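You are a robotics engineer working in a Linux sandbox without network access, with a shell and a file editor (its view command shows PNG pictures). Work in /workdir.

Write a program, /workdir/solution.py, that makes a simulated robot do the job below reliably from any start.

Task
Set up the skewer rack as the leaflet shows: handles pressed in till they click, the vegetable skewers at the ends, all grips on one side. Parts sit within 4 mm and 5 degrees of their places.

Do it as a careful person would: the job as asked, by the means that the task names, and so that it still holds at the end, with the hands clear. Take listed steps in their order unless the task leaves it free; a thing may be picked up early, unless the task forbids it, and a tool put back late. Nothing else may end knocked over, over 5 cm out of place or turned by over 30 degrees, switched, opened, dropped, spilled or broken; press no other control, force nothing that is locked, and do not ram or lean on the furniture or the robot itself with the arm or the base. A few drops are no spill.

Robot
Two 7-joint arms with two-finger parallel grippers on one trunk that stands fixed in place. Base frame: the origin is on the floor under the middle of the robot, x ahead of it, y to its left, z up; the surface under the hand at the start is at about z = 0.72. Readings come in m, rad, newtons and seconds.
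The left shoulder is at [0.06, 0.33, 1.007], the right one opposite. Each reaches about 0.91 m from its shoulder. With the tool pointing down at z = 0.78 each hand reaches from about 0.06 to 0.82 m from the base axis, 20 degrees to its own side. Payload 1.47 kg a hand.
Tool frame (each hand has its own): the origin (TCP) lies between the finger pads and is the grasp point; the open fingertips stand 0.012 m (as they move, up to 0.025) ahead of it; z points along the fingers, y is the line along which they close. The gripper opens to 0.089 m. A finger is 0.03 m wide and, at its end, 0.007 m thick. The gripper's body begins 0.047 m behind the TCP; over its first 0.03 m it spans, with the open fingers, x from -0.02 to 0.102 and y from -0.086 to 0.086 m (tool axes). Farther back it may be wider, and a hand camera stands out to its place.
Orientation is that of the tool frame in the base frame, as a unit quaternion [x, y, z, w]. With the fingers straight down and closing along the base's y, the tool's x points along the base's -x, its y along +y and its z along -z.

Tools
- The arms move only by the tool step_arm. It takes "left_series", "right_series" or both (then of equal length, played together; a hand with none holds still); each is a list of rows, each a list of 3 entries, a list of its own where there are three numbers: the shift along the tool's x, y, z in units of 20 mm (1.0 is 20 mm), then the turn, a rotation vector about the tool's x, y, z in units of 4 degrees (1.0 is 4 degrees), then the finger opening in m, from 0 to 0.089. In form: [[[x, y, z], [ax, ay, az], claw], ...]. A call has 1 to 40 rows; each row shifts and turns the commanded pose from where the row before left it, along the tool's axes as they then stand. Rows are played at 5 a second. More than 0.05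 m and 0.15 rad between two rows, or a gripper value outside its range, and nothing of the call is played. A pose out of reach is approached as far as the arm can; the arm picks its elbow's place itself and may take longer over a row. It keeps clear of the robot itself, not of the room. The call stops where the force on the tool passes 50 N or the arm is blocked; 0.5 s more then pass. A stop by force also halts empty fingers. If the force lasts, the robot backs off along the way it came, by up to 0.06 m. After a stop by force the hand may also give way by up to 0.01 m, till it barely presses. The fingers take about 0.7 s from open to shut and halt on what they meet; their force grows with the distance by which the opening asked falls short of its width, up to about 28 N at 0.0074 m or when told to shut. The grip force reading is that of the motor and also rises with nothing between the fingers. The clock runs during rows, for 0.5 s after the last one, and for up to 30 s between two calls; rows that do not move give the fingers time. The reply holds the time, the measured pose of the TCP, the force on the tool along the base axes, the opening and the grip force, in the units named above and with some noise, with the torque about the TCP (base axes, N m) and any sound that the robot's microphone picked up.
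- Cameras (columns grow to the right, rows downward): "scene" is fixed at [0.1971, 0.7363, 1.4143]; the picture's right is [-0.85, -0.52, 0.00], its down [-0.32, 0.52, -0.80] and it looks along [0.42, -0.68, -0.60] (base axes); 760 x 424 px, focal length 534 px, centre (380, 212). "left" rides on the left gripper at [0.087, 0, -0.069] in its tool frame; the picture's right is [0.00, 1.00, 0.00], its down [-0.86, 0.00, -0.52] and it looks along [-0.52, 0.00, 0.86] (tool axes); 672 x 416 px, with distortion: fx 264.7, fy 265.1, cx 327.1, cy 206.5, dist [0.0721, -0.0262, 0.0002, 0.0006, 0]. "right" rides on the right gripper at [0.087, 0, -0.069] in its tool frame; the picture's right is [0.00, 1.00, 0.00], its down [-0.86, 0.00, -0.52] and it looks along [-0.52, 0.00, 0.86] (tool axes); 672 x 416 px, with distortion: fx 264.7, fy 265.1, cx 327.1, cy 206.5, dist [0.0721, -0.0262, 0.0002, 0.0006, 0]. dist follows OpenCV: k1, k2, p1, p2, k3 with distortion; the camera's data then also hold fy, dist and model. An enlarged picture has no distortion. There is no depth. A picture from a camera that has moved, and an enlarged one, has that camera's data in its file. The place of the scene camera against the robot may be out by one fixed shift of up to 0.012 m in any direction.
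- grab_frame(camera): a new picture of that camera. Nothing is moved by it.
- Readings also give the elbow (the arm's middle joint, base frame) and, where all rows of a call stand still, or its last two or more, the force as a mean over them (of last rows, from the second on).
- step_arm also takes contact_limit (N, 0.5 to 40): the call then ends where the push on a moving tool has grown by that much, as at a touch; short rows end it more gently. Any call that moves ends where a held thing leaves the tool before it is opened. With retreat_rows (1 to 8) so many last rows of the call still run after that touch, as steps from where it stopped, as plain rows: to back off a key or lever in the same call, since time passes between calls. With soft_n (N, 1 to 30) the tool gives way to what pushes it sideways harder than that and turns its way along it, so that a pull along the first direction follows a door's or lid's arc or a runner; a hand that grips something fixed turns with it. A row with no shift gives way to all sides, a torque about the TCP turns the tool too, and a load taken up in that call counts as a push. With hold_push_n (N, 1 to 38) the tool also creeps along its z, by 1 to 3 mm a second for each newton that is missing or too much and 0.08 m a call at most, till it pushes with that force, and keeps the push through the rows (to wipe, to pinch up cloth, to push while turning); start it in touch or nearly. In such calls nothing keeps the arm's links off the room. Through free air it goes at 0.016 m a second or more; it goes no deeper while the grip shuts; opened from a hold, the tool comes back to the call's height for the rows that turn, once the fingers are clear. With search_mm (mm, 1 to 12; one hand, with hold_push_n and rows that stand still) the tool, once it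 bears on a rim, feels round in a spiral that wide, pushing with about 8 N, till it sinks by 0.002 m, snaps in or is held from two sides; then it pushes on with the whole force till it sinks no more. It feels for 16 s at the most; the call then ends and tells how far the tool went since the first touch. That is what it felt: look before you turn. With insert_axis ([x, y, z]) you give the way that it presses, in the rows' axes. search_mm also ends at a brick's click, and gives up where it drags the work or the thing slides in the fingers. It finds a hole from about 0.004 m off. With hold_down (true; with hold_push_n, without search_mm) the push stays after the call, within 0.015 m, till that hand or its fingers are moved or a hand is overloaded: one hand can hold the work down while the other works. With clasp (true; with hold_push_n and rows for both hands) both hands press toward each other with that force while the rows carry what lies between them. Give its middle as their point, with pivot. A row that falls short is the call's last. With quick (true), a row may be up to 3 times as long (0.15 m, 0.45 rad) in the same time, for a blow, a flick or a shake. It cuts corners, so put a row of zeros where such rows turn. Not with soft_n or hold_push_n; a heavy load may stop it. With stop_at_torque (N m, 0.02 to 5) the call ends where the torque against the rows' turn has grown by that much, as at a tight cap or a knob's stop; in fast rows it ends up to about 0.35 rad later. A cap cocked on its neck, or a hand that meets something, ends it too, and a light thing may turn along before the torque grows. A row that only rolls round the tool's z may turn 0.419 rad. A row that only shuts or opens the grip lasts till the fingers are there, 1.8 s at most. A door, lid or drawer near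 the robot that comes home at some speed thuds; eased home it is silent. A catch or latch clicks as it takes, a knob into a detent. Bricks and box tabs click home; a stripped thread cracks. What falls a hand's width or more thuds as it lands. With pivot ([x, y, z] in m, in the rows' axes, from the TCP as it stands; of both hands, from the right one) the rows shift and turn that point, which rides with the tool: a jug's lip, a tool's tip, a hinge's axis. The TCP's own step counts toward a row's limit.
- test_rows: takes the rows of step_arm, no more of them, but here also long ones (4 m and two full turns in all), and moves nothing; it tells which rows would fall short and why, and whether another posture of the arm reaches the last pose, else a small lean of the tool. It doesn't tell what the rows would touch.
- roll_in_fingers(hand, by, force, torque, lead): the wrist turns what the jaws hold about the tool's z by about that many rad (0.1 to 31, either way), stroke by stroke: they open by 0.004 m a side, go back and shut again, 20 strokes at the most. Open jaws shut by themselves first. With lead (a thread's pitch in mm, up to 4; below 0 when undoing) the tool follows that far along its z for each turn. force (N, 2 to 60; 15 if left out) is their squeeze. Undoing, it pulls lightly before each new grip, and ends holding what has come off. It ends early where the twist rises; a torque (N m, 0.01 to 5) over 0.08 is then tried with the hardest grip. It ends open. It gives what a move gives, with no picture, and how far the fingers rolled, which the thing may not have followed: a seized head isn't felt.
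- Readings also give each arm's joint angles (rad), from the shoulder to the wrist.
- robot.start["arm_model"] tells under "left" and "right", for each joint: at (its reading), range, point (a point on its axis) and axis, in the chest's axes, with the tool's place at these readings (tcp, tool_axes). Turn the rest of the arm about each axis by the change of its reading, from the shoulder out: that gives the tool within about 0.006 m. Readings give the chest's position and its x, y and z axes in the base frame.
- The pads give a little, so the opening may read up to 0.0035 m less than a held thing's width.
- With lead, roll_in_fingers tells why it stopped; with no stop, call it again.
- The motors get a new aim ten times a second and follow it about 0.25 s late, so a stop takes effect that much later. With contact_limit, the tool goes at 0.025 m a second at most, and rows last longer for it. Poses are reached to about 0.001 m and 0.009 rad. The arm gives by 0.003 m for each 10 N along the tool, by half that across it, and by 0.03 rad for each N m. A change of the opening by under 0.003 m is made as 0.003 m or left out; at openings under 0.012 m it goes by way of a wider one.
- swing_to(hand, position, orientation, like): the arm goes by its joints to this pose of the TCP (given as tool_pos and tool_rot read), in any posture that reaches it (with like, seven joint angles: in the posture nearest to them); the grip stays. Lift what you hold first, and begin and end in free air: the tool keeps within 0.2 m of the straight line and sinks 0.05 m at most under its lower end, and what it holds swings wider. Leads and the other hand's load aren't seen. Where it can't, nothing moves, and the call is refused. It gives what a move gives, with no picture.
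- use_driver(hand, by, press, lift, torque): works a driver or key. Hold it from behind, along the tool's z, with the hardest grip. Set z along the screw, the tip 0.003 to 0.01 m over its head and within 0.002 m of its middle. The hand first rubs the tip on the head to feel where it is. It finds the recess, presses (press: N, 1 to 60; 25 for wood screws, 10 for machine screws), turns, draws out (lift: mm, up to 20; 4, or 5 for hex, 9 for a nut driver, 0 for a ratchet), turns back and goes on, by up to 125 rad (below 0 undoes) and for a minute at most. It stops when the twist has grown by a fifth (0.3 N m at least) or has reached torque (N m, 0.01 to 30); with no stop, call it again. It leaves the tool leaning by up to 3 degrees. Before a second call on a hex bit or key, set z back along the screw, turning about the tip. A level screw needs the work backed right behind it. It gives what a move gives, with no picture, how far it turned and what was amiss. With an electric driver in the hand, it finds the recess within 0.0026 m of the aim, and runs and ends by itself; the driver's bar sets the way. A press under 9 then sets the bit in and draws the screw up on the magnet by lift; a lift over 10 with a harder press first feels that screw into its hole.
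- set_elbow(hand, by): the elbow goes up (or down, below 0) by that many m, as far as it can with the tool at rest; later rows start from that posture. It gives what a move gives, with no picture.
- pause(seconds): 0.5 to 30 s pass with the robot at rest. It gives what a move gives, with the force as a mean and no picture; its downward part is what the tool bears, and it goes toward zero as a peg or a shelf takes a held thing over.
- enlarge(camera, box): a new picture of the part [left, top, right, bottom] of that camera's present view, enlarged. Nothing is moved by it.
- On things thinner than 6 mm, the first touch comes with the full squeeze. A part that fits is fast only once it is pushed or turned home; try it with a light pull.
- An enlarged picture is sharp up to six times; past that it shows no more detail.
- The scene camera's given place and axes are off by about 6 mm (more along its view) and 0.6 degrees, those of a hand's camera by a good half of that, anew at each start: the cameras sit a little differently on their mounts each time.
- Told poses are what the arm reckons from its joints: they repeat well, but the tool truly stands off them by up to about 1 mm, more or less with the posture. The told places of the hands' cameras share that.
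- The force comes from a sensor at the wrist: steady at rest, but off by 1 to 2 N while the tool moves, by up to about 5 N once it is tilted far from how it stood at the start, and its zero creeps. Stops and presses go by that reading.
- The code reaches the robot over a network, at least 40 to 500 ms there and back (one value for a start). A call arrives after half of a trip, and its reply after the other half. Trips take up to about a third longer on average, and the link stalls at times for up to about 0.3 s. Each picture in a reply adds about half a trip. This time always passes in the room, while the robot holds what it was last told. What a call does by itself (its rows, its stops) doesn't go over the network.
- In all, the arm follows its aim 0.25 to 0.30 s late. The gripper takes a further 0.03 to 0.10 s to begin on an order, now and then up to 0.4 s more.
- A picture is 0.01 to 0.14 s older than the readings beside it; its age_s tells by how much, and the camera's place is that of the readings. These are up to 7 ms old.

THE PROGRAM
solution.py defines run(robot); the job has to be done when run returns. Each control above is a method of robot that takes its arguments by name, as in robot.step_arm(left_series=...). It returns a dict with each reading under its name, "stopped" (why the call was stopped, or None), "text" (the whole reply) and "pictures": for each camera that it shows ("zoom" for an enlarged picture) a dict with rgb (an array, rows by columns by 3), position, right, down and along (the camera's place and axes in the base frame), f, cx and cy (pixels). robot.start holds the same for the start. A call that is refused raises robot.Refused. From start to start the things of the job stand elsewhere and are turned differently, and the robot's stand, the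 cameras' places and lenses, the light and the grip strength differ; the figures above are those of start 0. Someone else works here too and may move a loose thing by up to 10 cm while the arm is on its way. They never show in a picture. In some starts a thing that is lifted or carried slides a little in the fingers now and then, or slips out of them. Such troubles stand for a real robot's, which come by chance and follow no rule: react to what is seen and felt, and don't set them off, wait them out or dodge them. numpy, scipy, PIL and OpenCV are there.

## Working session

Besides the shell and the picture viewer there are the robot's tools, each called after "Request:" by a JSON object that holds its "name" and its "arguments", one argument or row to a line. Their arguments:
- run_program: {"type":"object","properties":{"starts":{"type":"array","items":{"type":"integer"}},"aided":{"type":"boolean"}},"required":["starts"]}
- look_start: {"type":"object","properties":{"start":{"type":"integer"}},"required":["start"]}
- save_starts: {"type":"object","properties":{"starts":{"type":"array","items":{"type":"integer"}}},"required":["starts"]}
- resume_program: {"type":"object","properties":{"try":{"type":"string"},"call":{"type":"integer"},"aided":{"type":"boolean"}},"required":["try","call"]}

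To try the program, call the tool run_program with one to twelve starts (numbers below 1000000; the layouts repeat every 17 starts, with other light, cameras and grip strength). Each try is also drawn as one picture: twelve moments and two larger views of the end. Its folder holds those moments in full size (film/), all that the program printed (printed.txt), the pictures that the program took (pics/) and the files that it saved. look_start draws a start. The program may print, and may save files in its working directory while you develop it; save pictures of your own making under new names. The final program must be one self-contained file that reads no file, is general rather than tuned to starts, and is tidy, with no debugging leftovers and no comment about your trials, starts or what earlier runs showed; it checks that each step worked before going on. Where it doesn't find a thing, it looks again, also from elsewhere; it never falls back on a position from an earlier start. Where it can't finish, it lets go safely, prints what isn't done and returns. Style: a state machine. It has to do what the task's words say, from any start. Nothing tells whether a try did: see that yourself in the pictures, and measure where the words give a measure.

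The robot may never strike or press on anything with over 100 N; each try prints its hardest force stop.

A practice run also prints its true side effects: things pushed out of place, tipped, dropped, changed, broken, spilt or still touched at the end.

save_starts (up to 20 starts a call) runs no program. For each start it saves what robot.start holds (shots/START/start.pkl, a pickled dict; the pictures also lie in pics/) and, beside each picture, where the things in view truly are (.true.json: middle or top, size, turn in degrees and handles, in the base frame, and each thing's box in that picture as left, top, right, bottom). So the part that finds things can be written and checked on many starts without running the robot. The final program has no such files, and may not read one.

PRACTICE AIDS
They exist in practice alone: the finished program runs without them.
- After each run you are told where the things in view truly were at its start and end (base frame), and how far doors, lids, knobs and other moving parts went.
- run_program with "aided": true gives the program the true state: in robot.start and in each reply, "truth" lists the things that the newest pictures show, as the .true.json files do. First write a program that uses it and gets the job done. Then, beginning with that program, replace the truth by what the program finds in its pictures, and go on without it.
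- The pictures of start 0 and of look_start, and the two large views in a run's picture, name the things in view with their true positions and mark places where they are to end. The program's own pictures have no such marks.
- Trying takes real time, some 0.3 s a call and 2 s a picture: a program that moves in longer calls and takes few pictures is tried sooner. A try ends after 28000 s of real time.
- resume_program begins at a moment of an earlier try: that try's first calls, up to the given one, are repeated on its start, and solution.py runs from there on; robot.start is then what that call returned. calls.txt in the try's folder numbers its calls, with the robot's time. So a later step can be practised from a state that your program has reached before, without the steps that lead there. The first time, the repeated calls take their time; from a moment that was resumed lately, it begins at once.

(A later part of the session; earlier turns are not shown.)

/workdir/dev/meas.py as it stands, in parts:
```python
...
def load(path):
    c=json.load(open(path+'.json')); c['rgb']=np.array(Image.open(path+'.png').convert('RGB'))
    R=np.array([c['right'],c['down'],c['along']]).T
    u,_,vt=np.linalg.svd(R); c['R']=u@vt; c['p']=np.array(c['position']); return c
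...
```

View /workdir/v/a.png

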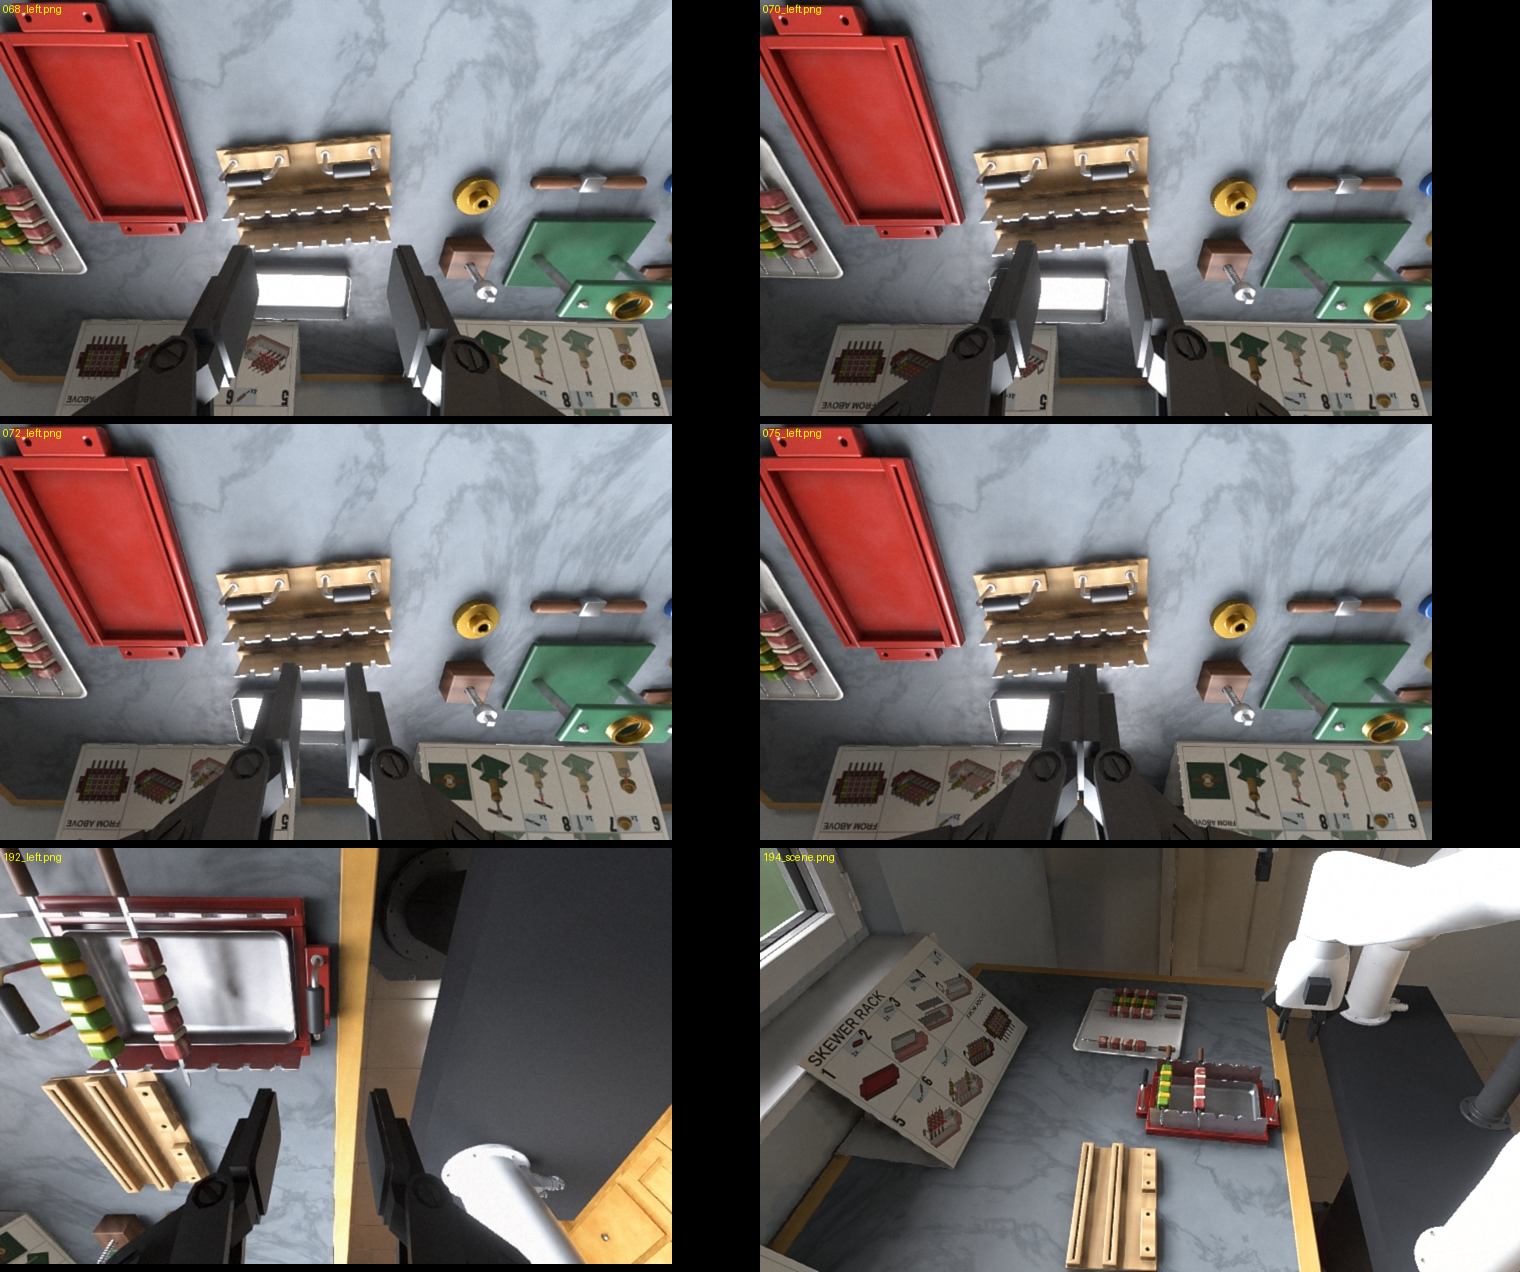

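View /workdir/v/b.png

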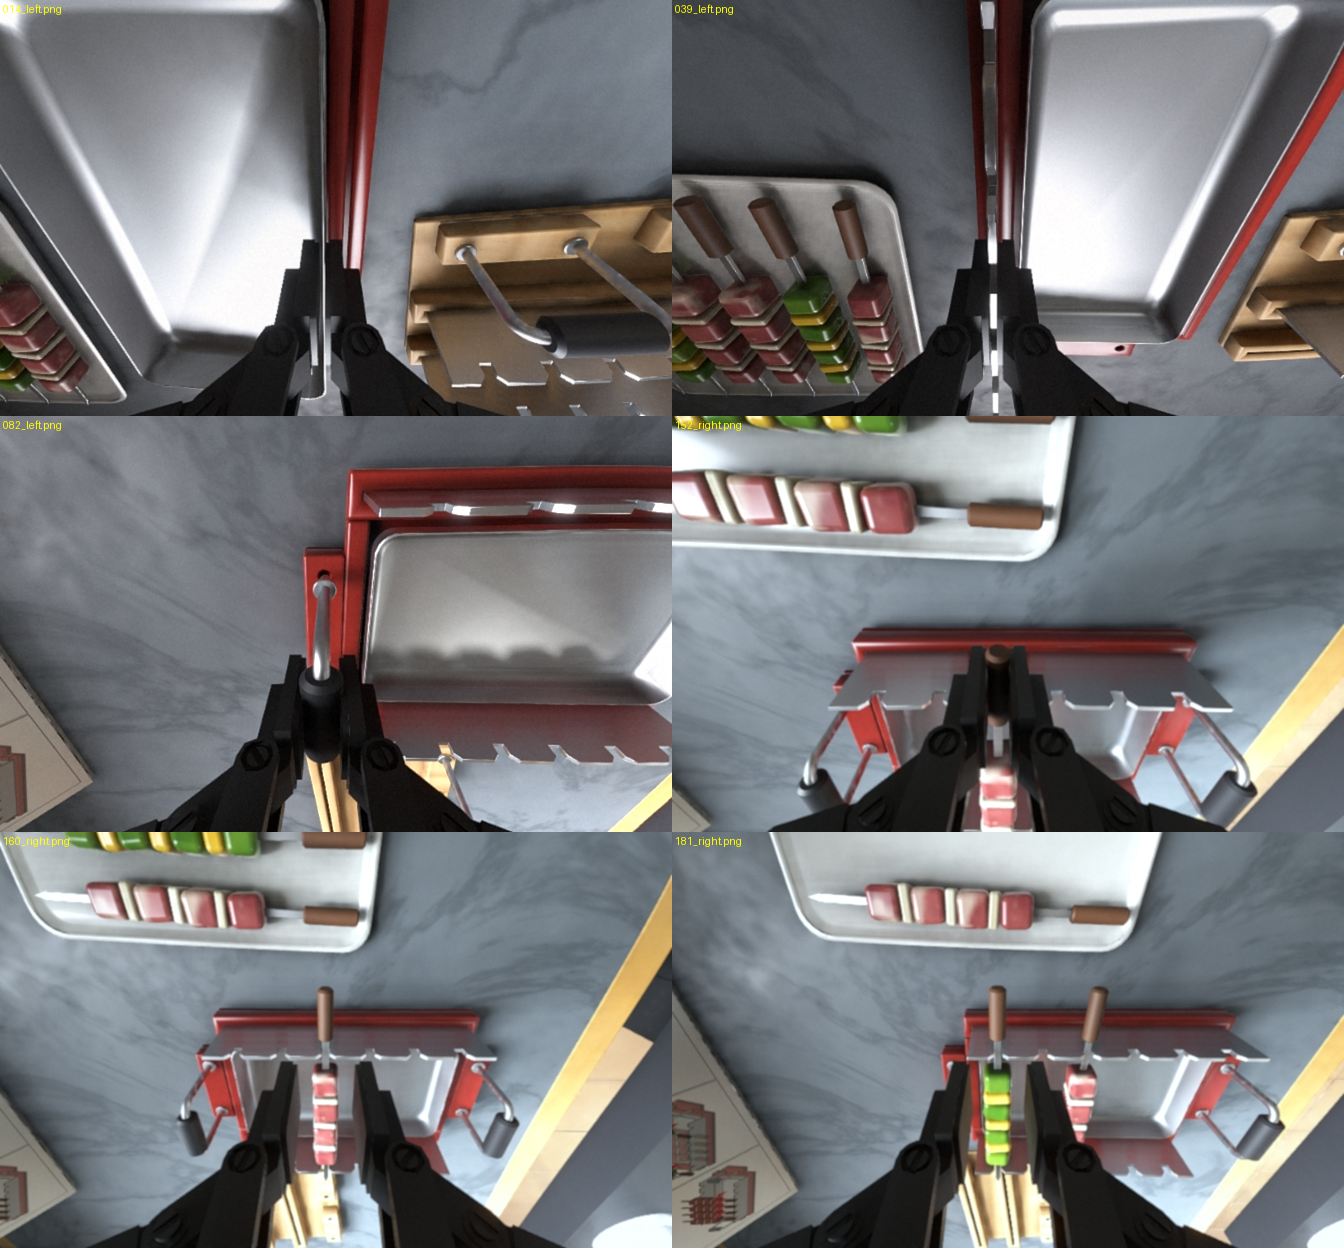

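```bash
mkdir -p /workdir/src && cd /workdir/src && cat > a_geom.py <<'E'
"""Sets up the skewer rack: drip pan, rails, handles, lamb skewers, vegetable skewers.

The hand cameras find every thing by fitting a model of its edges and colours to their pictures.
One hand carries a part while the other watches from the side. Lengths are in metres, angles in
radians, and a pose is a 4 x 4 matrix.
"""
import itertools

import cv2
import numpy as np
from scipy.spatial.transform import Rotation

TABLE = 0.72
UP = np.array([0.0, 0.0, 1.0])
DEG = np.pi / 180


class Setback(Exception):
    """A step did not work out."""


# ---------------------------------------------------------------------------------------- poses

def pose(x=0.0, y=0.0, z=0.0, yaw=0.0, pitch=0.0, roll=0.0):
    result = np.eye(4)
    result[:3, :3] = Rotation.from_euler("ZYX", [yaw, pitch, roll]).as_matrix()
    result[:3, 3] = x, y, z
    return result


def step(vector):
    """The pose of a shift and a rotation vector."""
    result = np.eye(4)
    result[:3, :3] = Rotation.from_rotvec(vector[3:]).as_matrix()
    result[:3, 3] = vector[:3]
    return result


def between(start, end):
    """The shift and rotation vector that lead from one pose to another, in the first one's axes."""
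    relative = inverse(start) @ end
    return np.r_[relative[:3, 3], Rotation.from_matrix(relative[:3, :3]).as_rotvec()]


def inverse(frame):
    result = np.eye(4)
    result[:3, :3] = frame[:3, :3].T
    result[:3, 3] = -frame[:3, :3].T @ frame[:3, 3]
    return result


def apply(frame, points):
    return np.asarray(points, float) @ frame[:3, :3].T + frame[:3, 3]


def shifted(frame, offset):
    result = frame.copy()
    result[:3, 3] += offset
    return result


def raised(frame, height):
    return shifted(frame, height * UP)


def heading(frame):
    return np.arctan2(frame[1, 0], frame[0, 0])


def unit(vectors):
    return vectors / np.maximum(np.linalg.norm(vectors, axis=-1, keepdims=True), 1e-12)


def near_angle(angle, centre=0.0):
    """The same angle, within half a turn of the centre."""
    return (angle - centre + np.pi) % (2 * np.pi) - np.pi + centre


def length(vector):
    return float(np.linalg.norm(vector))


E
cat > b_arm.py <<'E'
# ----------------------------------------------------------------------------------------- arms

POINTING_DOWN = np.diag([-1.0, 1.0, -1.0])
WIDE_OPEN = 0.089
FINGERTIP = 0.025        # ahead of the TCP
PAD_HALF_WIDTH = 0.015
FINGER_THICKNESS = 0.007
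WRIST_BEHIND = 0.2467    # the wrist lies this far behind the TCP ...
WRIST_ASIDE = 0.076      # ... and this far toward the shoulder
FULL_STRETCH = 0.638     # from shoulder to wrist
WRIST_TURN = 148 * DEG   # either way from the middle of its range


def lean_and_yaw(frame):
    """Splits a tool's orientation into a lean from the vertical and a turn about it."""
    axis = np.cross(-UP, frame[:3, 2])
    lean = unit(axis) * np.arctan2(length(axis), -frame[2, 2])
    return lean, heading(Rotation.from_rotvec(-lean).as_matrix() @ frame[:3, :3] @ POINTING_DOWN)


def tool_pose(position, lean, yaw):
    result = step(np.r_[position, lean]) @ pose(yaw=yaw)
    result[:3, :3] = result[:3, :3] @ POINTING_DOWN
    return result


class Arm:
    """One arm: its latest readings, what it can reach, and its moves."""

    def __init__(self, robot, side):
        self.robot, self.side = robot, side
        self.sign = 1 if side == "left" else -1
        self.shoulder = np.array([0.06, 0.33 * self.sign, 1.007])
        self.read(robot.start)
        self.opening = min(self.width, WIDE_OPEN)
        self.clicked = False

    def read(self, reply):
        self.pose = np.eye(4)
        self.pose[:3, :3] = Rotation.from_quat(reply[f"{self.side}_tool_rot"]).as_matrix()
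        self.pose[:3, 3] = reply[f"{self.side}_tool_pos"]
        self.width = reply[f"{self.side}_width"]
        self.force = np.array(reply.get(f"{self.side}_mean force", reply[f"{self.side}_wrist_force"]))
        self.wrist_angle = reply[f"{self.side}_joint angles"][6]
        self.elbow = np.array(reply[f"{self.side}_elbow"])

    def bearing(self, frame):
        """The direction from the shoulder to the wrist, seen from above."""
        span = frame[:3, 3] - WRIST_BEHIND * frame[:3, 2] - self.shoulder
        return np.arctan2(span[1], span[0])

    def stretch(self, frame):
        """The distance from the shoulder to the wrist."""
        axis = frame[:3, 2]
        span = frame[:3, 3] - WRIST_BEHIND * axis - self.shoulder
        return length(span - WRIST_ASIDE * unit(span - axis * (span @ axis)))

    def twist(self, frame):
        """How far the last joint stands from the middle of its range."""
        return near_angle(lean_and_yaw(frame)[1] - self.bearing(frame) - np.pi)

    def strain(self, frame):
        """Nothing for a comfortable pose, 1 at a limit of the arm and endless beyond."""
        stretch, twist = self.stretch(frame), abs(self.twist(frame))
        if not 0.22 < stretch < FULL_STRETCH or twist > WRIST_TURN:
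            return np.inf
        return max(0.0, 1 - (FULL_STRETCH - stretch) / 0.04) ** 2 + max(0.0, 1 - (WRIST_TURN - twist) / 0.6) ** 2

    def rows(self, goals, stride, swing=0.14):
        """The rows that lead through the goals, turning the way that the wrist allows."""
        rows, current = [], self.pose
        lean, yaw = lean_and_yaw(current)
        yaw = near_angle(yaw, self.bearing(current) + np.pi + self.sign * self.wrist_angle)
        for goal in goals:
            goal_lean, goal_yaw = lean_and_yaw(goal)
            slight = abs(near_angle(goal_yaw - yaw)) < 20 * DEG
            goal_yaw = near_angle(goal_yaw, yaw if slight else self.bearing(goal) + np.pi)
            start, end = np.r_[current[:3, 3], lean, yaw], np.r_[goal[:3, 3], goal_lean, goal_yaw]
            change = end - start
            count = int(np.ceil(max(length(change[:3]) / stride, (length(change[3:6]) + abs(change[6])) / swing, 1)))
            shares = np.r_[0.4, np.ones(count - 1), 0.6] if count > 3 else np.ones(count)
            for done in np.cumsum(shares) / shares.sum():
                point = start + change * done
                following = tool_pose(point[:3], point[3:6], point[6])
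                move = between(current, following)
                rows.append([(move[:3] / 0.02).tolist(), (move[3:] / (4 * DEG)).tolist(), self.opening])
                current = following
            lean, yaw = goal_lean, goal_yaw
        return rows

    def still(self, count):
        return [[[0.0] * 3, [0.0] * 3, self.opening]] * count

    def play(self, rows, **options):
        """Plays the rows and returns why they were stopped, or None."""
        for first in range(0, len(rows), 40):
            reply = self.robot.step_arm(**{f"{self.side}_series": rows[first:first + 40]}, **options)
            self.read(reply)
            self.clicked |= any(word in str(reply.get("heard", "")) for word in ("snap", "click"))
            if reply["stopped"]:
                return reply["stopped"]
        return None

    def can_go(self, *goals):
        """Asks the robot whether the arm gets through the goals."""
        rows = self.rows(goals, stride=0.25, swing=0.6)
        try:
            return "every row is in reach" in self.robot.test_rows(**{f"{self.side}_series": rows[:40]})["text"]
        except self.robot.Refused:
            return False

    def go(self, *goals, stride=0.04):
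        """Moves through free air and comes to rest."""
        stopped = self.play(self.rows(goals, stride) + self.still(1))
        if stopped:
            raise Setback(f"the {self.side} arm was {stopped}")
        if length(self.pose[:3, 3] - goals[-1][:3, 3]) > 0.012:
            raise Setback(f"the {self.side} arm fell short")

    def feel(self, goal, limit=3.0, stride=0.005):
        """Moves slowly and tells whether something was touched on the way."""
        return self.play(self.rows([goal], stride), contact_limit=limit) is not None

    def grip(self, opening):
        self.opening = opening
        self.play(self.still(1))


E
cat > e_plan.py <<'E'
# -------------------------------------------------------------------------- how to hold a part

def wall_hold(x, y, top, depth, flip, pitch):
    """The tool's pose on an upright wall; the pads' lowest corner is this deep below its top."""
    frame = pose(x, y, top - depth + PAD_HALF_WIDTH * abs(np.sin(pitch)), flip, 0, np.pi)
    return frame @ pose(x=0.4 * depth * np.sin(pitch), pitch=pitch) @ pose(z=-FINGERTIP)


def bar_hold(x, z, overlap, flip, pitch, roll):
    """The tool's pose on a level bar; the fingertips reach this far past its axis."""
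    return pose(x, 0, z, flip, 0, np.pi + roll) @ pose(pitch=pitch) @ pose(z=overlap - FINGERTIP)


def holds(kind):
    """The ways to hold a part, as (cost, pose of the tool in the part's frame)."""
    flips, found = (0.0, np.pi), []
    if kind == "pan":
        for side, flip, pitch, x in itertools.product((-1, 1), flips, range(0, 45, 5), (0, 0.02, 0.04)):
            depth = 0.017 + 0.005 * np.sin(pitch * DEG)
            hold = wall_hold(-x * np.cos(flip), side * 0.057, PAN[2], depth, flip, pitch * DEG)
            found.append(((pitch / 25) ** 2 + (x / 0.025) ** 2, hold))
    elif kind == "rail":
        for flip, pitch in itertools.product(flips, range(-10, 40, 5)):
            found.append(((pitch / 20) ** 2, wall_hold(0, 0, RAIL[2], 0.029, flip, pitch * DEG)))
    elif kind == "handle":
        for flip, pitch, roll in itertools.product(flips, range(-10, 25, 5), range(-30, 35, 5)):
            hold = bar_hold(0, HANDLE_GRIP_HEIGHT, 0.019, flip, pitch * DEG, roll * DEG)
            found.append(((pitch / 15) ** 2 + (roll / 15) ** 2, hold))
    else:
        for pitch, roll in itertools.product(range(0, 20, 4), range(-16, 20, 4)):
            overlap = 0.009 - PAD_HALF_WIDTH * np.sin(pitch * DEG) - 0.018 * abs(np.sin(roll * DEG))
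            if overlap > 0.0038:
                found.append(((pitch / 12) ** 2 + (roll / 12) ** 2, bar_hold(0.002, 0, overlap, 0, pitch * DEG, roll * DEG)))
    return sorted(found, key=lambda entry: entry[0])


def effort(arm, frame):
    """The strain of working at a pose and just above it."""
    return max(arm.strain(frame), arm.strain(raised(frame, 0.08)))


def ranked_plans(arm, kind, source, places):
    """The (cost, hold, place) that take a part from its source to one of the places, best first."""
    plans = []
    for cost, hold in holds(kind):
        cost += effort(arm, source @ hold)
        if np.isfinite(cost):
            for index, place in enumerate(places):
                turn = abs(arm.twist(place @ hold) - arm.twist(source @ hold))
                plans.append((cost + effort(arm, place @ hold) + 0.1 * turn, hold, index))
    return sorted((plan for plan in plans if np.isfinite(plan[0])), key=lambda plan: plan[0])


E
cat > c_dims.py <<'E'
# ---------------------------------------------------------------------------------------- parts

BASE = (0.116, 0.082, 0.022)      # half length, half width, height
EAR = (0.140, 0.042)
RECESS = (0.104, 0.060, 0.008)    # half length, half width, height of its floor
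SLOT_Y = 0.071
HOLE = (0.128, 0.030)
PAN = (0.102, 0.058, 0.026)
RAIL = (0.108, 0.0015, 0.060)
NOTCHES = (-0.085, -0.051, -0.017, 0.017, 0.051, 0.085)
HANDLE_GRIP_HEIGHT = 0.068        # above the tips of the pins
FOOD = (0.047, 0.159)             # from the middle of a skewer's grip
SKEWER_TIP = 0.202

E
cd .. && cat > dev/lay.py <<'E'
import json,pickle,numpy as np
def things(i):
    T={}
    for c in ['scene','left','right']:
        for t in json.load(open(f'/workdir/shots/{i}/pics/000_{c}.true.json'))['things']:
            T[(t['name'],tuple(t['centre']))]=t
    return list(T.values())
def start(i): return pickle.load(open(f'/workdir/shots/{i}/start.pkl','rb'))
E
cat > dev/p1.py <<'E'
import sys; sys.path.insert(0,'/workdir/dev')
from lay import *
for f in ['a_geom','b_arm','c_dims','e_plan']: exec(open(f'/workdir/src/{f}.py').read())
class Rb: pass
def tp(t):
    c=t['centre']; y=t['yaw']*DEG; n=t['name']
    if 'handle' in n: return pose(c[0],c[1],0.727,y+np.pi/2)
    if n.endswith('skewer'): return pose(c[0],c[1],c[2],near_angle(2*(y+np.pi/2))/2)@pose(-0.091)
    return pose(c[0],c[1],t['foot_top_z'][0],y)
def desc(pl):
    if not pl: return '   none  '
    c,h,i=pl[0]; z=h[:3,2]
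    return '%4.1f(%3d,%3d)'%(c,round(abs(np.degrees(np.arcsin(z[0])))),round(abs(np.degrees(np.arcsin(z[1])))))
for i in range(17):
    r=Rb(); r.start=start(i); L=Arm(r,'left'); R=Arm(r,'right'); T=things(i)
    g=lambda n:[tp(t) for t in T if n in t['name']]
    lean,yaw=lean_and_yaw(R.pose)
    for sl in (0,0.045):
        B=g('rack base')[0]; B=shifted(B,sl*unit(np.array([0.06,0.15,0])-B[:3,3]*[1,1,0]))
        out=[desc(ranked_plans(L,'pan',g('drip')[0],[B@pose(0,0,0.008,f) for f in (0,np.pi)]))]
        for s in (-1,1): out.append(desc(ranked_plans(L,'rail',g('notched')[0],[B@pose(0,s*.071,0.008,f) for f in (0,np.pi)])))
        for s in (-1,1): out.append(desc(ranked_plans(L,'handle',g('handle')[0],[B@pose(s*.128,0,0.009,f) for f in (np.pi/2,-np.pi/2)])))
        side=min((-1,1),key=lambda s:length(apply(B,[0,s*.1,0])-R.shoulder))
        for x in (-.085,.085): out.append(desc(ranked_plans(R,'skewer',g('veget')[0],[B@pose(x,side*.103,0.058,-side*np.pi/2)])))
        print(i,sl,' '.join(out), 'tw %.2f q7 %.2f | %.2f %.2f'%(L.twist(L.pose),L.wrist_angle,R.twist(R.pose),R.wrist_angle) if sl==0 else '')
        if sl==0 and all(o.strip()!='none' and float(o[:4])<1 for o in out[1:]): break
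E
time python dev/p1.py
```

```text
0 0  0.1(  0,  0)  0.1(  0,  0)  2.0( 20,  0)  0.1(  0,  0)  2.9( 15, 14)  0.0(  0,  0)  0.0(  0,  0) tw -2.68 q7 -2.64 | 2.82 -2.41
0 0.045  0.1(  0,  0)  0.1(  0,  0)  0.6( 10,  0)  0.1(  0,  0)  1.3( 10, 10)  0.0(  0,  0)  0.0(  0,  0) 
1 0  1.3( 25,  0)  0.1(  0,  0)  0.1(  0,  0)  0.1(  0,  0)  0.1(  0,  0)  0.1(  0,  0)  0.2(  0,  0) tw -2.67 q7 -2.60 | 2.83 -2.41
2 0  0.1(  0,  0)  0.1(  0,  0)  0.1(  0,  0)  0.5(  0, 10)  0.0(  0,  0)  0.1(  0,  0)  0.0(  0,  0) tw -2.62 q7 -2.62 | 3.09 -2.72
3 0  0.2(  0,  0)  0.1(  0,  0)  0.1(  0,  0)  0.9(  0, 10)  0.0(  0,  0)  0.1(  0,  0)  0.1(  0,  0) tw -2.87 q7 -2.59 | 2.90 -2.42
4 0  0.3( 10,  0)  0.0(  0,  0)  0.0(  0,  0)  0.2(  0,  0)  0.2(  0,  0)  0.2(  0,  0)  0.2(  0,  0) tw -2.77 q7 -2.69 | 2.90 -2.31
5 0  0.1(  5,  0)  0.2(  0,  0)  0.1(  0,  0)  0.7(  5,  5)  0.0(  0,  0)  0.1(  0,  0)  0.1(  0,  0) tw -2.68 q7 -2.64 | 2.80 -2.42
6 0  0.1(  0,  0)  0.1(  0,  0)  0.2(  5,  0)  3.4(  0, 25)  0.0(  0,  0)  0.4(  4,  4)  0.1(  0,  0) tw -2.54 q7 -2.41 | 2.77 -2.43
6 0.045  0.1(  0,  0)  0.1(  0,  0)  0.1(  0,  0)  1.4(  0, 15)  0.0(  0,  0)  0.1(  0,  0)  0.1(  0,  0) 
7 0  0.8( 20,  0)  0.2(  0,  0)  0.1(  0,  0)  0.7(  5, 10)  0.0(  0,  0)  0.2(  0,  0)  0.1(  0,  0) tw -2.91 q7 -2.64 | 2.93 -2.70
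8 0  0.1(  0,  0)  0.1(  0,  0)  0.1(  0,  0)  0.1(  0,  0)  0.2(  0,  0)  0.2(  0,  0)  1.1(  0,  8) tw -2.83 q7 -2.63 | 2.69 -2.47
8 0.045  0.1(  0,  0)  0.1(  0,  0)  0.1(  0,  0)  0.1(  0,  0)  0.1(  0,  0)  0.2(  0,  0)  0.4(  0,  4) 
9 0  2.1( 30,  0)  3.9( 35,  0)  0.0(  0,  0)  2.3( 15, 10)  0.2(  0,  0)  0.0(  0,  0)  0.1(  0,  0) tw -2.48 q7 -2.47 | -2.24 2.25
9 0.045  1.5( 25,  0)  0.9( 15,  0)  0.0(  0,  0)  1.0( 10,  5)  0.2(  0,  0)  0.0(  0,  0)  0.1(  0,  0) 
10 0  0.4(  0,  0)  0.1(  0,  0)  0.1(  0,  0)  0.1(  0,  0)  0.0(  0,  0)  0.1(  0,  0)  0.1(  0,  0) tw -2.65 q7 -2.63 | 2.86 -2.46
11 0  0.3( 10,  0)  0.2(  5,  0)  0.3( 10,  0)  4.7(  5, 30)  0.1(  0,  0)    none    0.1(  0,  0) tw -2.97 q7 -2.66 | 2.70 -2.47
11 0.045  0.2(  5,  0)  0.1(  0,  0)  0.1(  0,  0)  2.3(  0, 20)  0.1(  0,  0)  1.0(  4,  8)  0.1(  0,  0) 
12 0  0.1(  0,  0)  0.1(  0,  0)  0.1(  0,  0)  0.4(  5,  5)  0.0(  0,  0)  0.3(  0,  4)  0.1(  0,  0) tw -2.81 q7 -2.71 | 2.80 -2.42
13 0  2.0( 30,  0)  0.0(  0,  0)  0.0(  0,  0)  0.1(  0,  0)  0.1(  0,  0)  0.2(  0,  0)  0.6(  0,  4) tw -2.78 q7 -2.70 | 2.79 -2.42
14 0  2.3( 30,  0)  0.2(  5,  0)  0.1(  0,  0)  0.1(  0,  0)  1.5(  5, 15)  0.2(  0,  0)  2.5(  0, 16) tw -2.76 q7 -2.69 | 2.66 -2.62
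14 0.045  2.3( 30,  0)  0.1(  0,  0)  0.1(  0,  0)  0.1(  0,  0)  0.5(  5,  5)  0.1(  0,  0)  1.0(  4,  8) 
15 0  0.2(  0,  0)  0.1(  0,  0)  0.2(  5,  0)  2.7(  5, 20)  0.0(  0,  0)  1.9(  4, 12)  0.1(  0,  0) tw -2.74 q7 -2.68 | 2.90 -2.29
15 0.045  0.2(  0,  0)  0.1(  0,  0)  0.2(  0,  0)  1.2(  0, 15)  0.0(  0,  0)  0.8(  4,  8)  0.1(  0,  0) 
16 0  0.2(  0,  0)  0.1(  0,  0)  0.1(  0,  0)  1.0(  5, 10)  0.1(  0,  0)  0.1(  0,  0)  0.0(  0,  0) tw -2.74 q7 -2.68 | 2.90 -2.42
16 0.045  0.2(  0,  0)  0.1(  0,  0)  0.1(  0,  0)  0.2(  0,  5)  0.1(  0,  0)  0.1(  0,  0)  0.0(  0,  0) 
real	0m5.442s
user	0m5.440s
sys	0m0.096s
```

```bash
cd /workdir/src && cat > e2_views.py <<'E'
# ------------------------------------------------------------------------------ where to look from

CAMERA_PLACE = np.array([0.087, 0.0, -0.069])                # in the tool's frame
SIGHT = np.array([-np.sin(16 * DEG), 0.0, np.cos(16 * DEG)])  # the middle of what the fingers leave free
HAND_OUTLINE = np.array([[0, 0.055, 0.02], [0, -0.055, 0.02], [0.11, 0, -0.05], [0.11, 0, -0.11], [0, 0.08, -0.06],
                         [0, -0.08, -0.06], [-0.05, 0, -0.12], [-0.05, 0, -0.25], [0.05, 0, -0.25]])


def sighted(orientation, target, distance):
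    """The tool's pose, turned as given, from which its camera has the target in clear sight."""
    frame = orientation.copy()
    frame[:3, 3] = target - orientation[:3, :3] @ (CAMERA_PLACE + distance * SIGHT)
    return frame


def view_from_above(arm, target, distance, twist, lean=0.0):
    """A pose that looks down on the target, leaning outward no more than the reach needs."""
    span = target - arm.shoulder
    bearing = np.arctan2(span[1], span[0])
    across = np.array([np.sin(bearing), -np.cos(bearing), 0.0])
    for angle in np.arange(lean, 56 * DEG, 5 * DEG):
        frame = sighted(tool_pose(target, across * angle, bearing + np.pi + twist), target, distance)
        if arm.strain(frame) < 0.6:
            return frame
    raise Setback(f"the {arm.side} arm cannot look at that place")


def side_views(arm, target, along):
    """Poses that watch, from the arm's own side, a part that lies along this direction; best first."""
    found = []
    for azimuth, elevation, spin in itertools.product(range(90, 170, 10), (42, 50), range(-60, 75, 15)):
        azimuth, elevation = arm.sign * azimuth * DEG, elevation * DEG
        level = pose(yaw=azimuth + np.pi, pitch=elevation, roll=spin * DEG)
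        frame = sighted(level @ pose(pitch=-np.pi / 2 - 16 * DEG) @ pose(roll=np.pi), target, 0.31)
        outline = apply(frame, HAND_OUTLINE)
        wrist = frame[:3, 3] - WRIST_BEHIND * frame[:3, 2]
        if outline[:, 2].min() < TABLE + 0.125 or arm.sign * wrist[1] < 0.17 or arm.stretch(frame) < 0.27:
            continue
        end_on = abs(np.cos(azimuth) * along[0] + np.sin(azimuth) * along[1])
        found.append((4 * end_on ** 4 + arm.strain(frame) + (spin / 60) ** 2 + 0.3 * elevation, frame))
    return [frame for cost, frame in sorted(found, key=lambda entry: entry[0]) if np.isfinite(cost)]


E
cd .. && cat > dev/p2.py <<'E'
import sys; sys.path.insert(0,'/workdir/dev')
from lay import *
for f in ['a_geom','b_arm','c_dims','e_plan','e2_views']: exec(open(f'/workdir/src/{f}.py').read())
np.set_printoptions(precision=3,suppress=True)
class Rb: pass
r=Rb(); r.start=start(0); L=Arm(r,'left'); R=Arm(r,'right')
for arm in (R,L):
 for tg in ([0.52,0.03,0.76],[0.40,0.03,0.76],[0.8,0.05,0.76]):
  for al in ([1,0],[0,1]):
    fs=side_views(arm,np.array(tg),al)
    if not fs: print('none',tg,al); continue
    f=fs[0]; cam=apply(f,CAMERA_PLACE); print(arm.side,tg,al,len(fs),'tcp',f[:3,3],'cam',cam,'z',f[:3,2],'x',f[:3,0],'sight',f[:3,:3]@SIGHT,'tw %.2f st %.2f'%(arm.twist(f),arm.stretch(f)))
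E
python dev/p2.py
```

```text
right [0.52, 0.03, 0.76] [1, 0] 22 tcp [ 0.52  -0.176  0.859] cam [ 0.52  -0.2    0.967] z [ 0.     0.899 -0.438] x [0.    0.438 0.899] sight [ 0.     0.743 -0.669] tw 1.72 st 0.39
right [0.52, 0.03, 0.76] [0, 1] 22 tcp [ 0.471 -0.145  0.899] cam [ 0.42  -0.143  0.997] z [ 0.215  0.762 -0.611] x [-0.417  0.637  0.648] sight [ 0.321  0.557 -0.766] tw 1.92 st 0.29
right [0.4, 0.03, 0.76] [1, 0] 6 tcp [ 0.4   -0.176  0.859] cam [ 0.4   -0.2    0.967] z [ 0.     0.899 -0.438] x [0.    0.438 0.899] sight [ 0.     0.743 -0.669] tw 1.77 st 0.27
right [0.4, 0.03, 0.76] [0, 1] 6 tcp [ 0.4   -0.176  0.859] cam [ 0.4   -0.2    0.967] z [ 0.     0.899 -0.438] x [0.    0.438 0.899] sight [ 0.     0.743 -0.669] tw 1.77 st 0.27
right [0.8, 0.05, 0.76] [1, 0] 50 tcp [ 0.764 -0.153  0.859] cam [ 0.76  -0.177  0.967] z [ 0.156  0.885 -0.438] x [0.076 0.432 0.899] sight [ 0.129  0.732 -0.669] tw 1.46 st 0.59
right [0.8, 0.05, 0.76] [0, 1] 50 tcp [ 0.645 -0.059  0.888] cam [ 0.627 -0.05   0.997] z [ 0.676  0.473 -0.565] x [0.338 0.483 0.808] sight [ 0.557  0.321 -0.766] tw 0.46 st 0.40
left [0.52, 0.03, 0.76] [1, 0] 21 tcp [0.52  0.236 0.859] cam [0.52  0.26  0.967] z [-0.    -0.899 -0.438] x [-0.    -0.438  0.899] sight [-0.    -0.743 -0.669] tw -1.84 st 0.41
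left [0.52, 0.03, 0.76] [0, 1] 21 tcp [0.471 0.205 0.899] cam [0.42  0.203 0.997] z [ 0.215 -0.762 -0.611] x [-0.417 -0.637  0.648] sight [ 0.321 -0.557 -0.766] tw -2.08 st 0.29
left [0.4, 0.03, 0.76] [1, 0] 7 tcp [0.4   0.236 0.859] cam [0.4   0.26  0.967] z [-0.    -0.899 -0.438] x [-0.    -0.438  0.899] sight [-0.    -0.743 -0.669] tw -1.93 st 0.29
left [0.4, 0.03, 0.76] [0, 1] 7 tcp [0.4   0.236 0.859] cam [0.4   0.26  0.967] z [-0.    -0.899 -0.438] x [-0.    -0.438  0.899] sight [-0.    -0.743 -0.669] tw -1.93 st 0.29
left [0.8, 0.05, 0.76] [1, 0] 62 tcp [0.764 0.253 0.859] cam [0.76  0.277 0.967] z [ 0.156 -0.885 -0.438] x [ 0.076 -0.432  0.899] sight [ 0.129 -0.732 -0.669] tw -1.61 st 0.61
left [0.8, 0.05, 0.76] [0, 1] 62 tcp [0.606 0.121 0.859] cam [0.584 0.129 0.967] z [ 0.845 -0.307 -0.438] x [ 0.412 -0.15   0.899] sight [ 0.698 -0.254 -0.669] tw 0.03 st 0.35
```

```bash
cd /workdir/src && python - <<'E'
s=open('b_arm.py').read()
a=s.index('    def rows(self'); b=s.index('    def still(self')
s=s[:a]+'''    def path(self, goals, stride, swing=0.14):
        """The poses that lead through the goals, turning the way that the wrist allows."""
        poses = [self.pose]
        lean, yaw = lean_and_yaw(self.pose)
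        yaw = near_angle(yaw, self.bearing(self.pose) + np.pi + self.sign * self.wrist_angle)
        for goal in goals:
            goal_lean, goal_yaw = lean_and_yaw(goal)
            slight = abs(near_angle(goal_yaw - yaw)) < 20 * DEG
            goal_yaw = near_angle(goal_yaw, yaw if slight else self.bearing(goal) + np.pi)
            start = np.r_[poses[-1][:3, 3], lean, yaw]
            change = np.r_[goal[:3, 3], goal_lean, goal_yaw] - start
            count = int(np.ceil(max(length(change[:3]) / stride, (length(change[3:6]) + abs(change[6])) / swing, 1)))
            shares = np.r_[0.4, np.ones(count - 1), 0.6] if count > 2 else np.ones(count)
            for done in np.cumsum(shares) / shares.sum():
                point = start + change * done
                poses.append(tool_pose(point[:3], point[3:6], point[6]))
            lean, yaw = goal_lean, goal_yaw
        return poses

    def rows(self, goals, stride, swing=0.14):
        moves = [between(*pair) for pair in itertools.pairwise(self.path(goals, stride, swing))]
        return [[(move[:3] / 0.02).tolist(), (move[3:] / (4 * DEG)).tolist(), self.opening] for move in moves]

    def route(self, goal, load=()):
        """The goals that take the hand, and the points of its load, over everything on the table."""
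        outline = np.vstack([HAND_OUTLINE, *load])
        droop = max(frame[2, 3] - apply(frame, outline)[:, 2].min() for frame in self.path([goal], 0.2, 0.3))
        height = CLEAR_HEIGHT + droop
        above = [raised(frame, height - frame[2, 3]) for frame in (self.pose, goal) if frame[2, 3] < height - 0.004]
        return above + [goal]

'''+s[b:]
s=s.replace('''WRIST_TURN = 148 * DEG   # either way from the middle of its range
''','''WRIST_TURN = 148 * DEG   # either way from the middle of its range
CLEAR_HEIGHT = TABLE + 0.108
HAND_OUTLINE = np.array([[0, 0.03, 0.025], [0, -0.03, 0.025], [0.11, 0, -0.05], [0.11, 0, -0.11], [0, 0.08, -0.06],
                         [0, -0.08, -0.06], [-0.05, 0, -0.12], [-0.05, 0, -0.25], [0.05, 0, -0.25]])
''')
s=s.replace('''    def feel(self''','''    def travel(self, goal, load=(), stride=0.04):
        self.go(*self.route(goal, load), stride=stride)

    def feel(self''')
open('b_arm.py','w').write(s)
s=open('e2_views.py').read()
a=s.index('HAND_OUTLINE'); b=s.index('\n\ndef sighted')
s=s[:a]+s[b:]
a=s.index('def side_views')
s=s[:a]+'''def side_views(arm, work, along):
    """Poses that watch, from the arm's own side, a tool at work on a part lying along a direction; best first."""
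    target = np.r_[work[:2, 3], TABLE + 0.045]
    worker = apply(work, np.vstack([HAND_OUTLINE, np.zeros(3)]))
    found = []
    for azimuth, elevation, spin in itertools.product(range(40, 170, 10), (40, 48), range(-180, 180, 20)):
        azimuth, elevation = arm.sign * azimuth * DEG, elevation * DEG
        level = pose(yaw=azimuth + np.pi, pitch=elevation, roll=spin * DEG)
        frame = sighted(level @ pose(pitch=-np.pi / 2 - 16 * DEG) @ pose(roll=np.pi), target, 0.32)
        outline = apply(frame, HAND_OUTLINE)
        wrist = frame[:3, 3] - WRIST_BEHIND * frame[:3, 2]
        room = np.linalg.norm(outline[:, None, :2] - worker[None, :, :2], axis=2).min()
        if (outline[:, 2].min() < CLEAR_HEIGHT + 0.015 or outline[:, 0].max() > 0.8 or room < 0.09
                or arm.sign * wrist[1] < 0.15 or arm.stretch(frame) < 0.28):
            continue
        end_on = abs(np.cos(azimuth) * along[0] + np.sin(azimuth) * along[1])
        swing = abs(arm.twist(frame) - arm.twist(arm.pose))
        found.append((4 * end_on ** 4 + arm.strain(frame) + 0.3 * abs(np.sin(spin * DEG)) + 0.1 * swing, frame))
    return [frame for cost, frame in sorted(found, key=lambda entry: entry[0]) if np.isfinite(cost)]


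'''
open('e2_views.py','w').write(s)
E
cd .. && sed -i 's/fs=side_views(arm,np.array(tg),al)/fs=side_views(arm,tool_pose(np.array(tg)+[0,0,.05],np.zeros(3),(np.pi if al[0] else arm.sign*-np.pi\/2)),al)/' dev/p2.py && time python dev/p2.py
```

```text
right [0.52, 0.03, 0.76] [1, 0] 52 tcp [ 0.558 -0.184  0.863] cam [ 0.563 -0.211  0.971] z [-0.159  0.9   -0.407] x [-0.071  0.401  0.914] sight [-0.133  0.754 -0.643] tw 1.89 st 0.47
right [0.52, 0.03, 0.76] [0, 1] 7 tcp [ 0.635 -0.139  0.888] cam [ 0.708 -0.128  0.971] z [-0.479  0.713 -0.512] x [0.46  0.701 0.545] sight [-0.587  0.492 -0.643] tw 1.26 st 0.63
right [0.4, 0.03, 0.76] [1, 0] 46 tcp [ 0.438 -0.184  0.863] cam [ 0.443 -0.211  0.971] z [-0.159  0.9   -0.407] x [-0.071  0.401  0.914] sight [-0.133  0.754 -0.643] tw 1.93 st 0.35
right [0.4, 0.03, 0.76] [0, 1] 18 tcp [ 0.55  -0.125  0.866] cam [ 0.588 -0.128  0.971] z [-0.631  0.653 -0.419] x [-0.072  0.489  0.869] sight [-0.587  0.492 -0.643] tw 1.98 st 0.59
right [0.8, 0.05, 0.76] [1, 0] 77 tcp [ 0.726 -0.154  0.863] cam [ 0.716 -0.18   0.971] z [ 0.312  0.858 -0.407] x [0.139 0.382 0.914] sight [ 0.262  0.72  -0.643] tw 1.28 st 0.52
right [0.8, 0.05, 0.76] [0, 1] 55 tcp [ 0.663 -0.068  0.921] cam [ 0.57  -0.034  0.971] z [ 0.57   0.496 -0.655] x [-0.623  0.781  0.049] sight [ 0.72   0.262 -0.643] tw 1.93 st 0.43
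left [0.52, 0.03, 0.76] [1, 0] 52 tcp [0.558 0.244 0.863] cam [0.563 0.271 0.971] z [-0.159 -0.9   -0.407] x [-0.071 -0.401  0.914] sight [-0.133 -0.754 -0.643] tw -1.99 st 0.48
left [0.52, 0.03, 0.76] [0, 1] 7 tcp [0.635 0.199 0.888] cam [0.708 0.188 0.971] z [-0.479 -0.713 -0.512] x [ 0.46  -0.701  0.545] sight [-0.587 -0.492 -0.643] tw -1.34 st 0.63
left [0.4, 0.03, 0.76] [1, 0] 46 tcp [0.4   0.247 0.863] cam [0.4   0.275 0.971] z [-0.    -0.914 -0.407] x [-0.    -0.407  0.914] sight [-0.    -0.766 -0.643] tw -1.97 st 0.30
left [0.4, 0.03, 0.76] [0, 1] 17 tcp [0.538 0.175 0.895] cam [0.564 0.168 1.003] z [-0.58  -0.609 -0.541] x [-0.162 -0.565  0.809] sight [-0.513 -0.43  -0.743] tw -2.05 st 0.56
left [0.8, 0.05, 0.76] [1, 0] 95 tcp [0.726 0.254 0.863] cam [0.716 0.28  0.971] z [ 0.312 -0.858 -0.407] x [ 0.139 -0.382  0.914] sight [ 0.262 -0.72  -0.643] tw -1.45 st 0.53
left [0.8, 0.05, 0.76] [0, 1] 65 tcp [0.61  0.119 0.892] cam [0.599 0.123 1.003] z [ 0.797 -0.29  -0.53 ] x [ 0.498 -0.181  0.848] sight [ 0.629 -0.229 -0.743] tw 0.03 st 0.34
real	0m0.862s
user	0m0.904s
sys	0m0.059s
```

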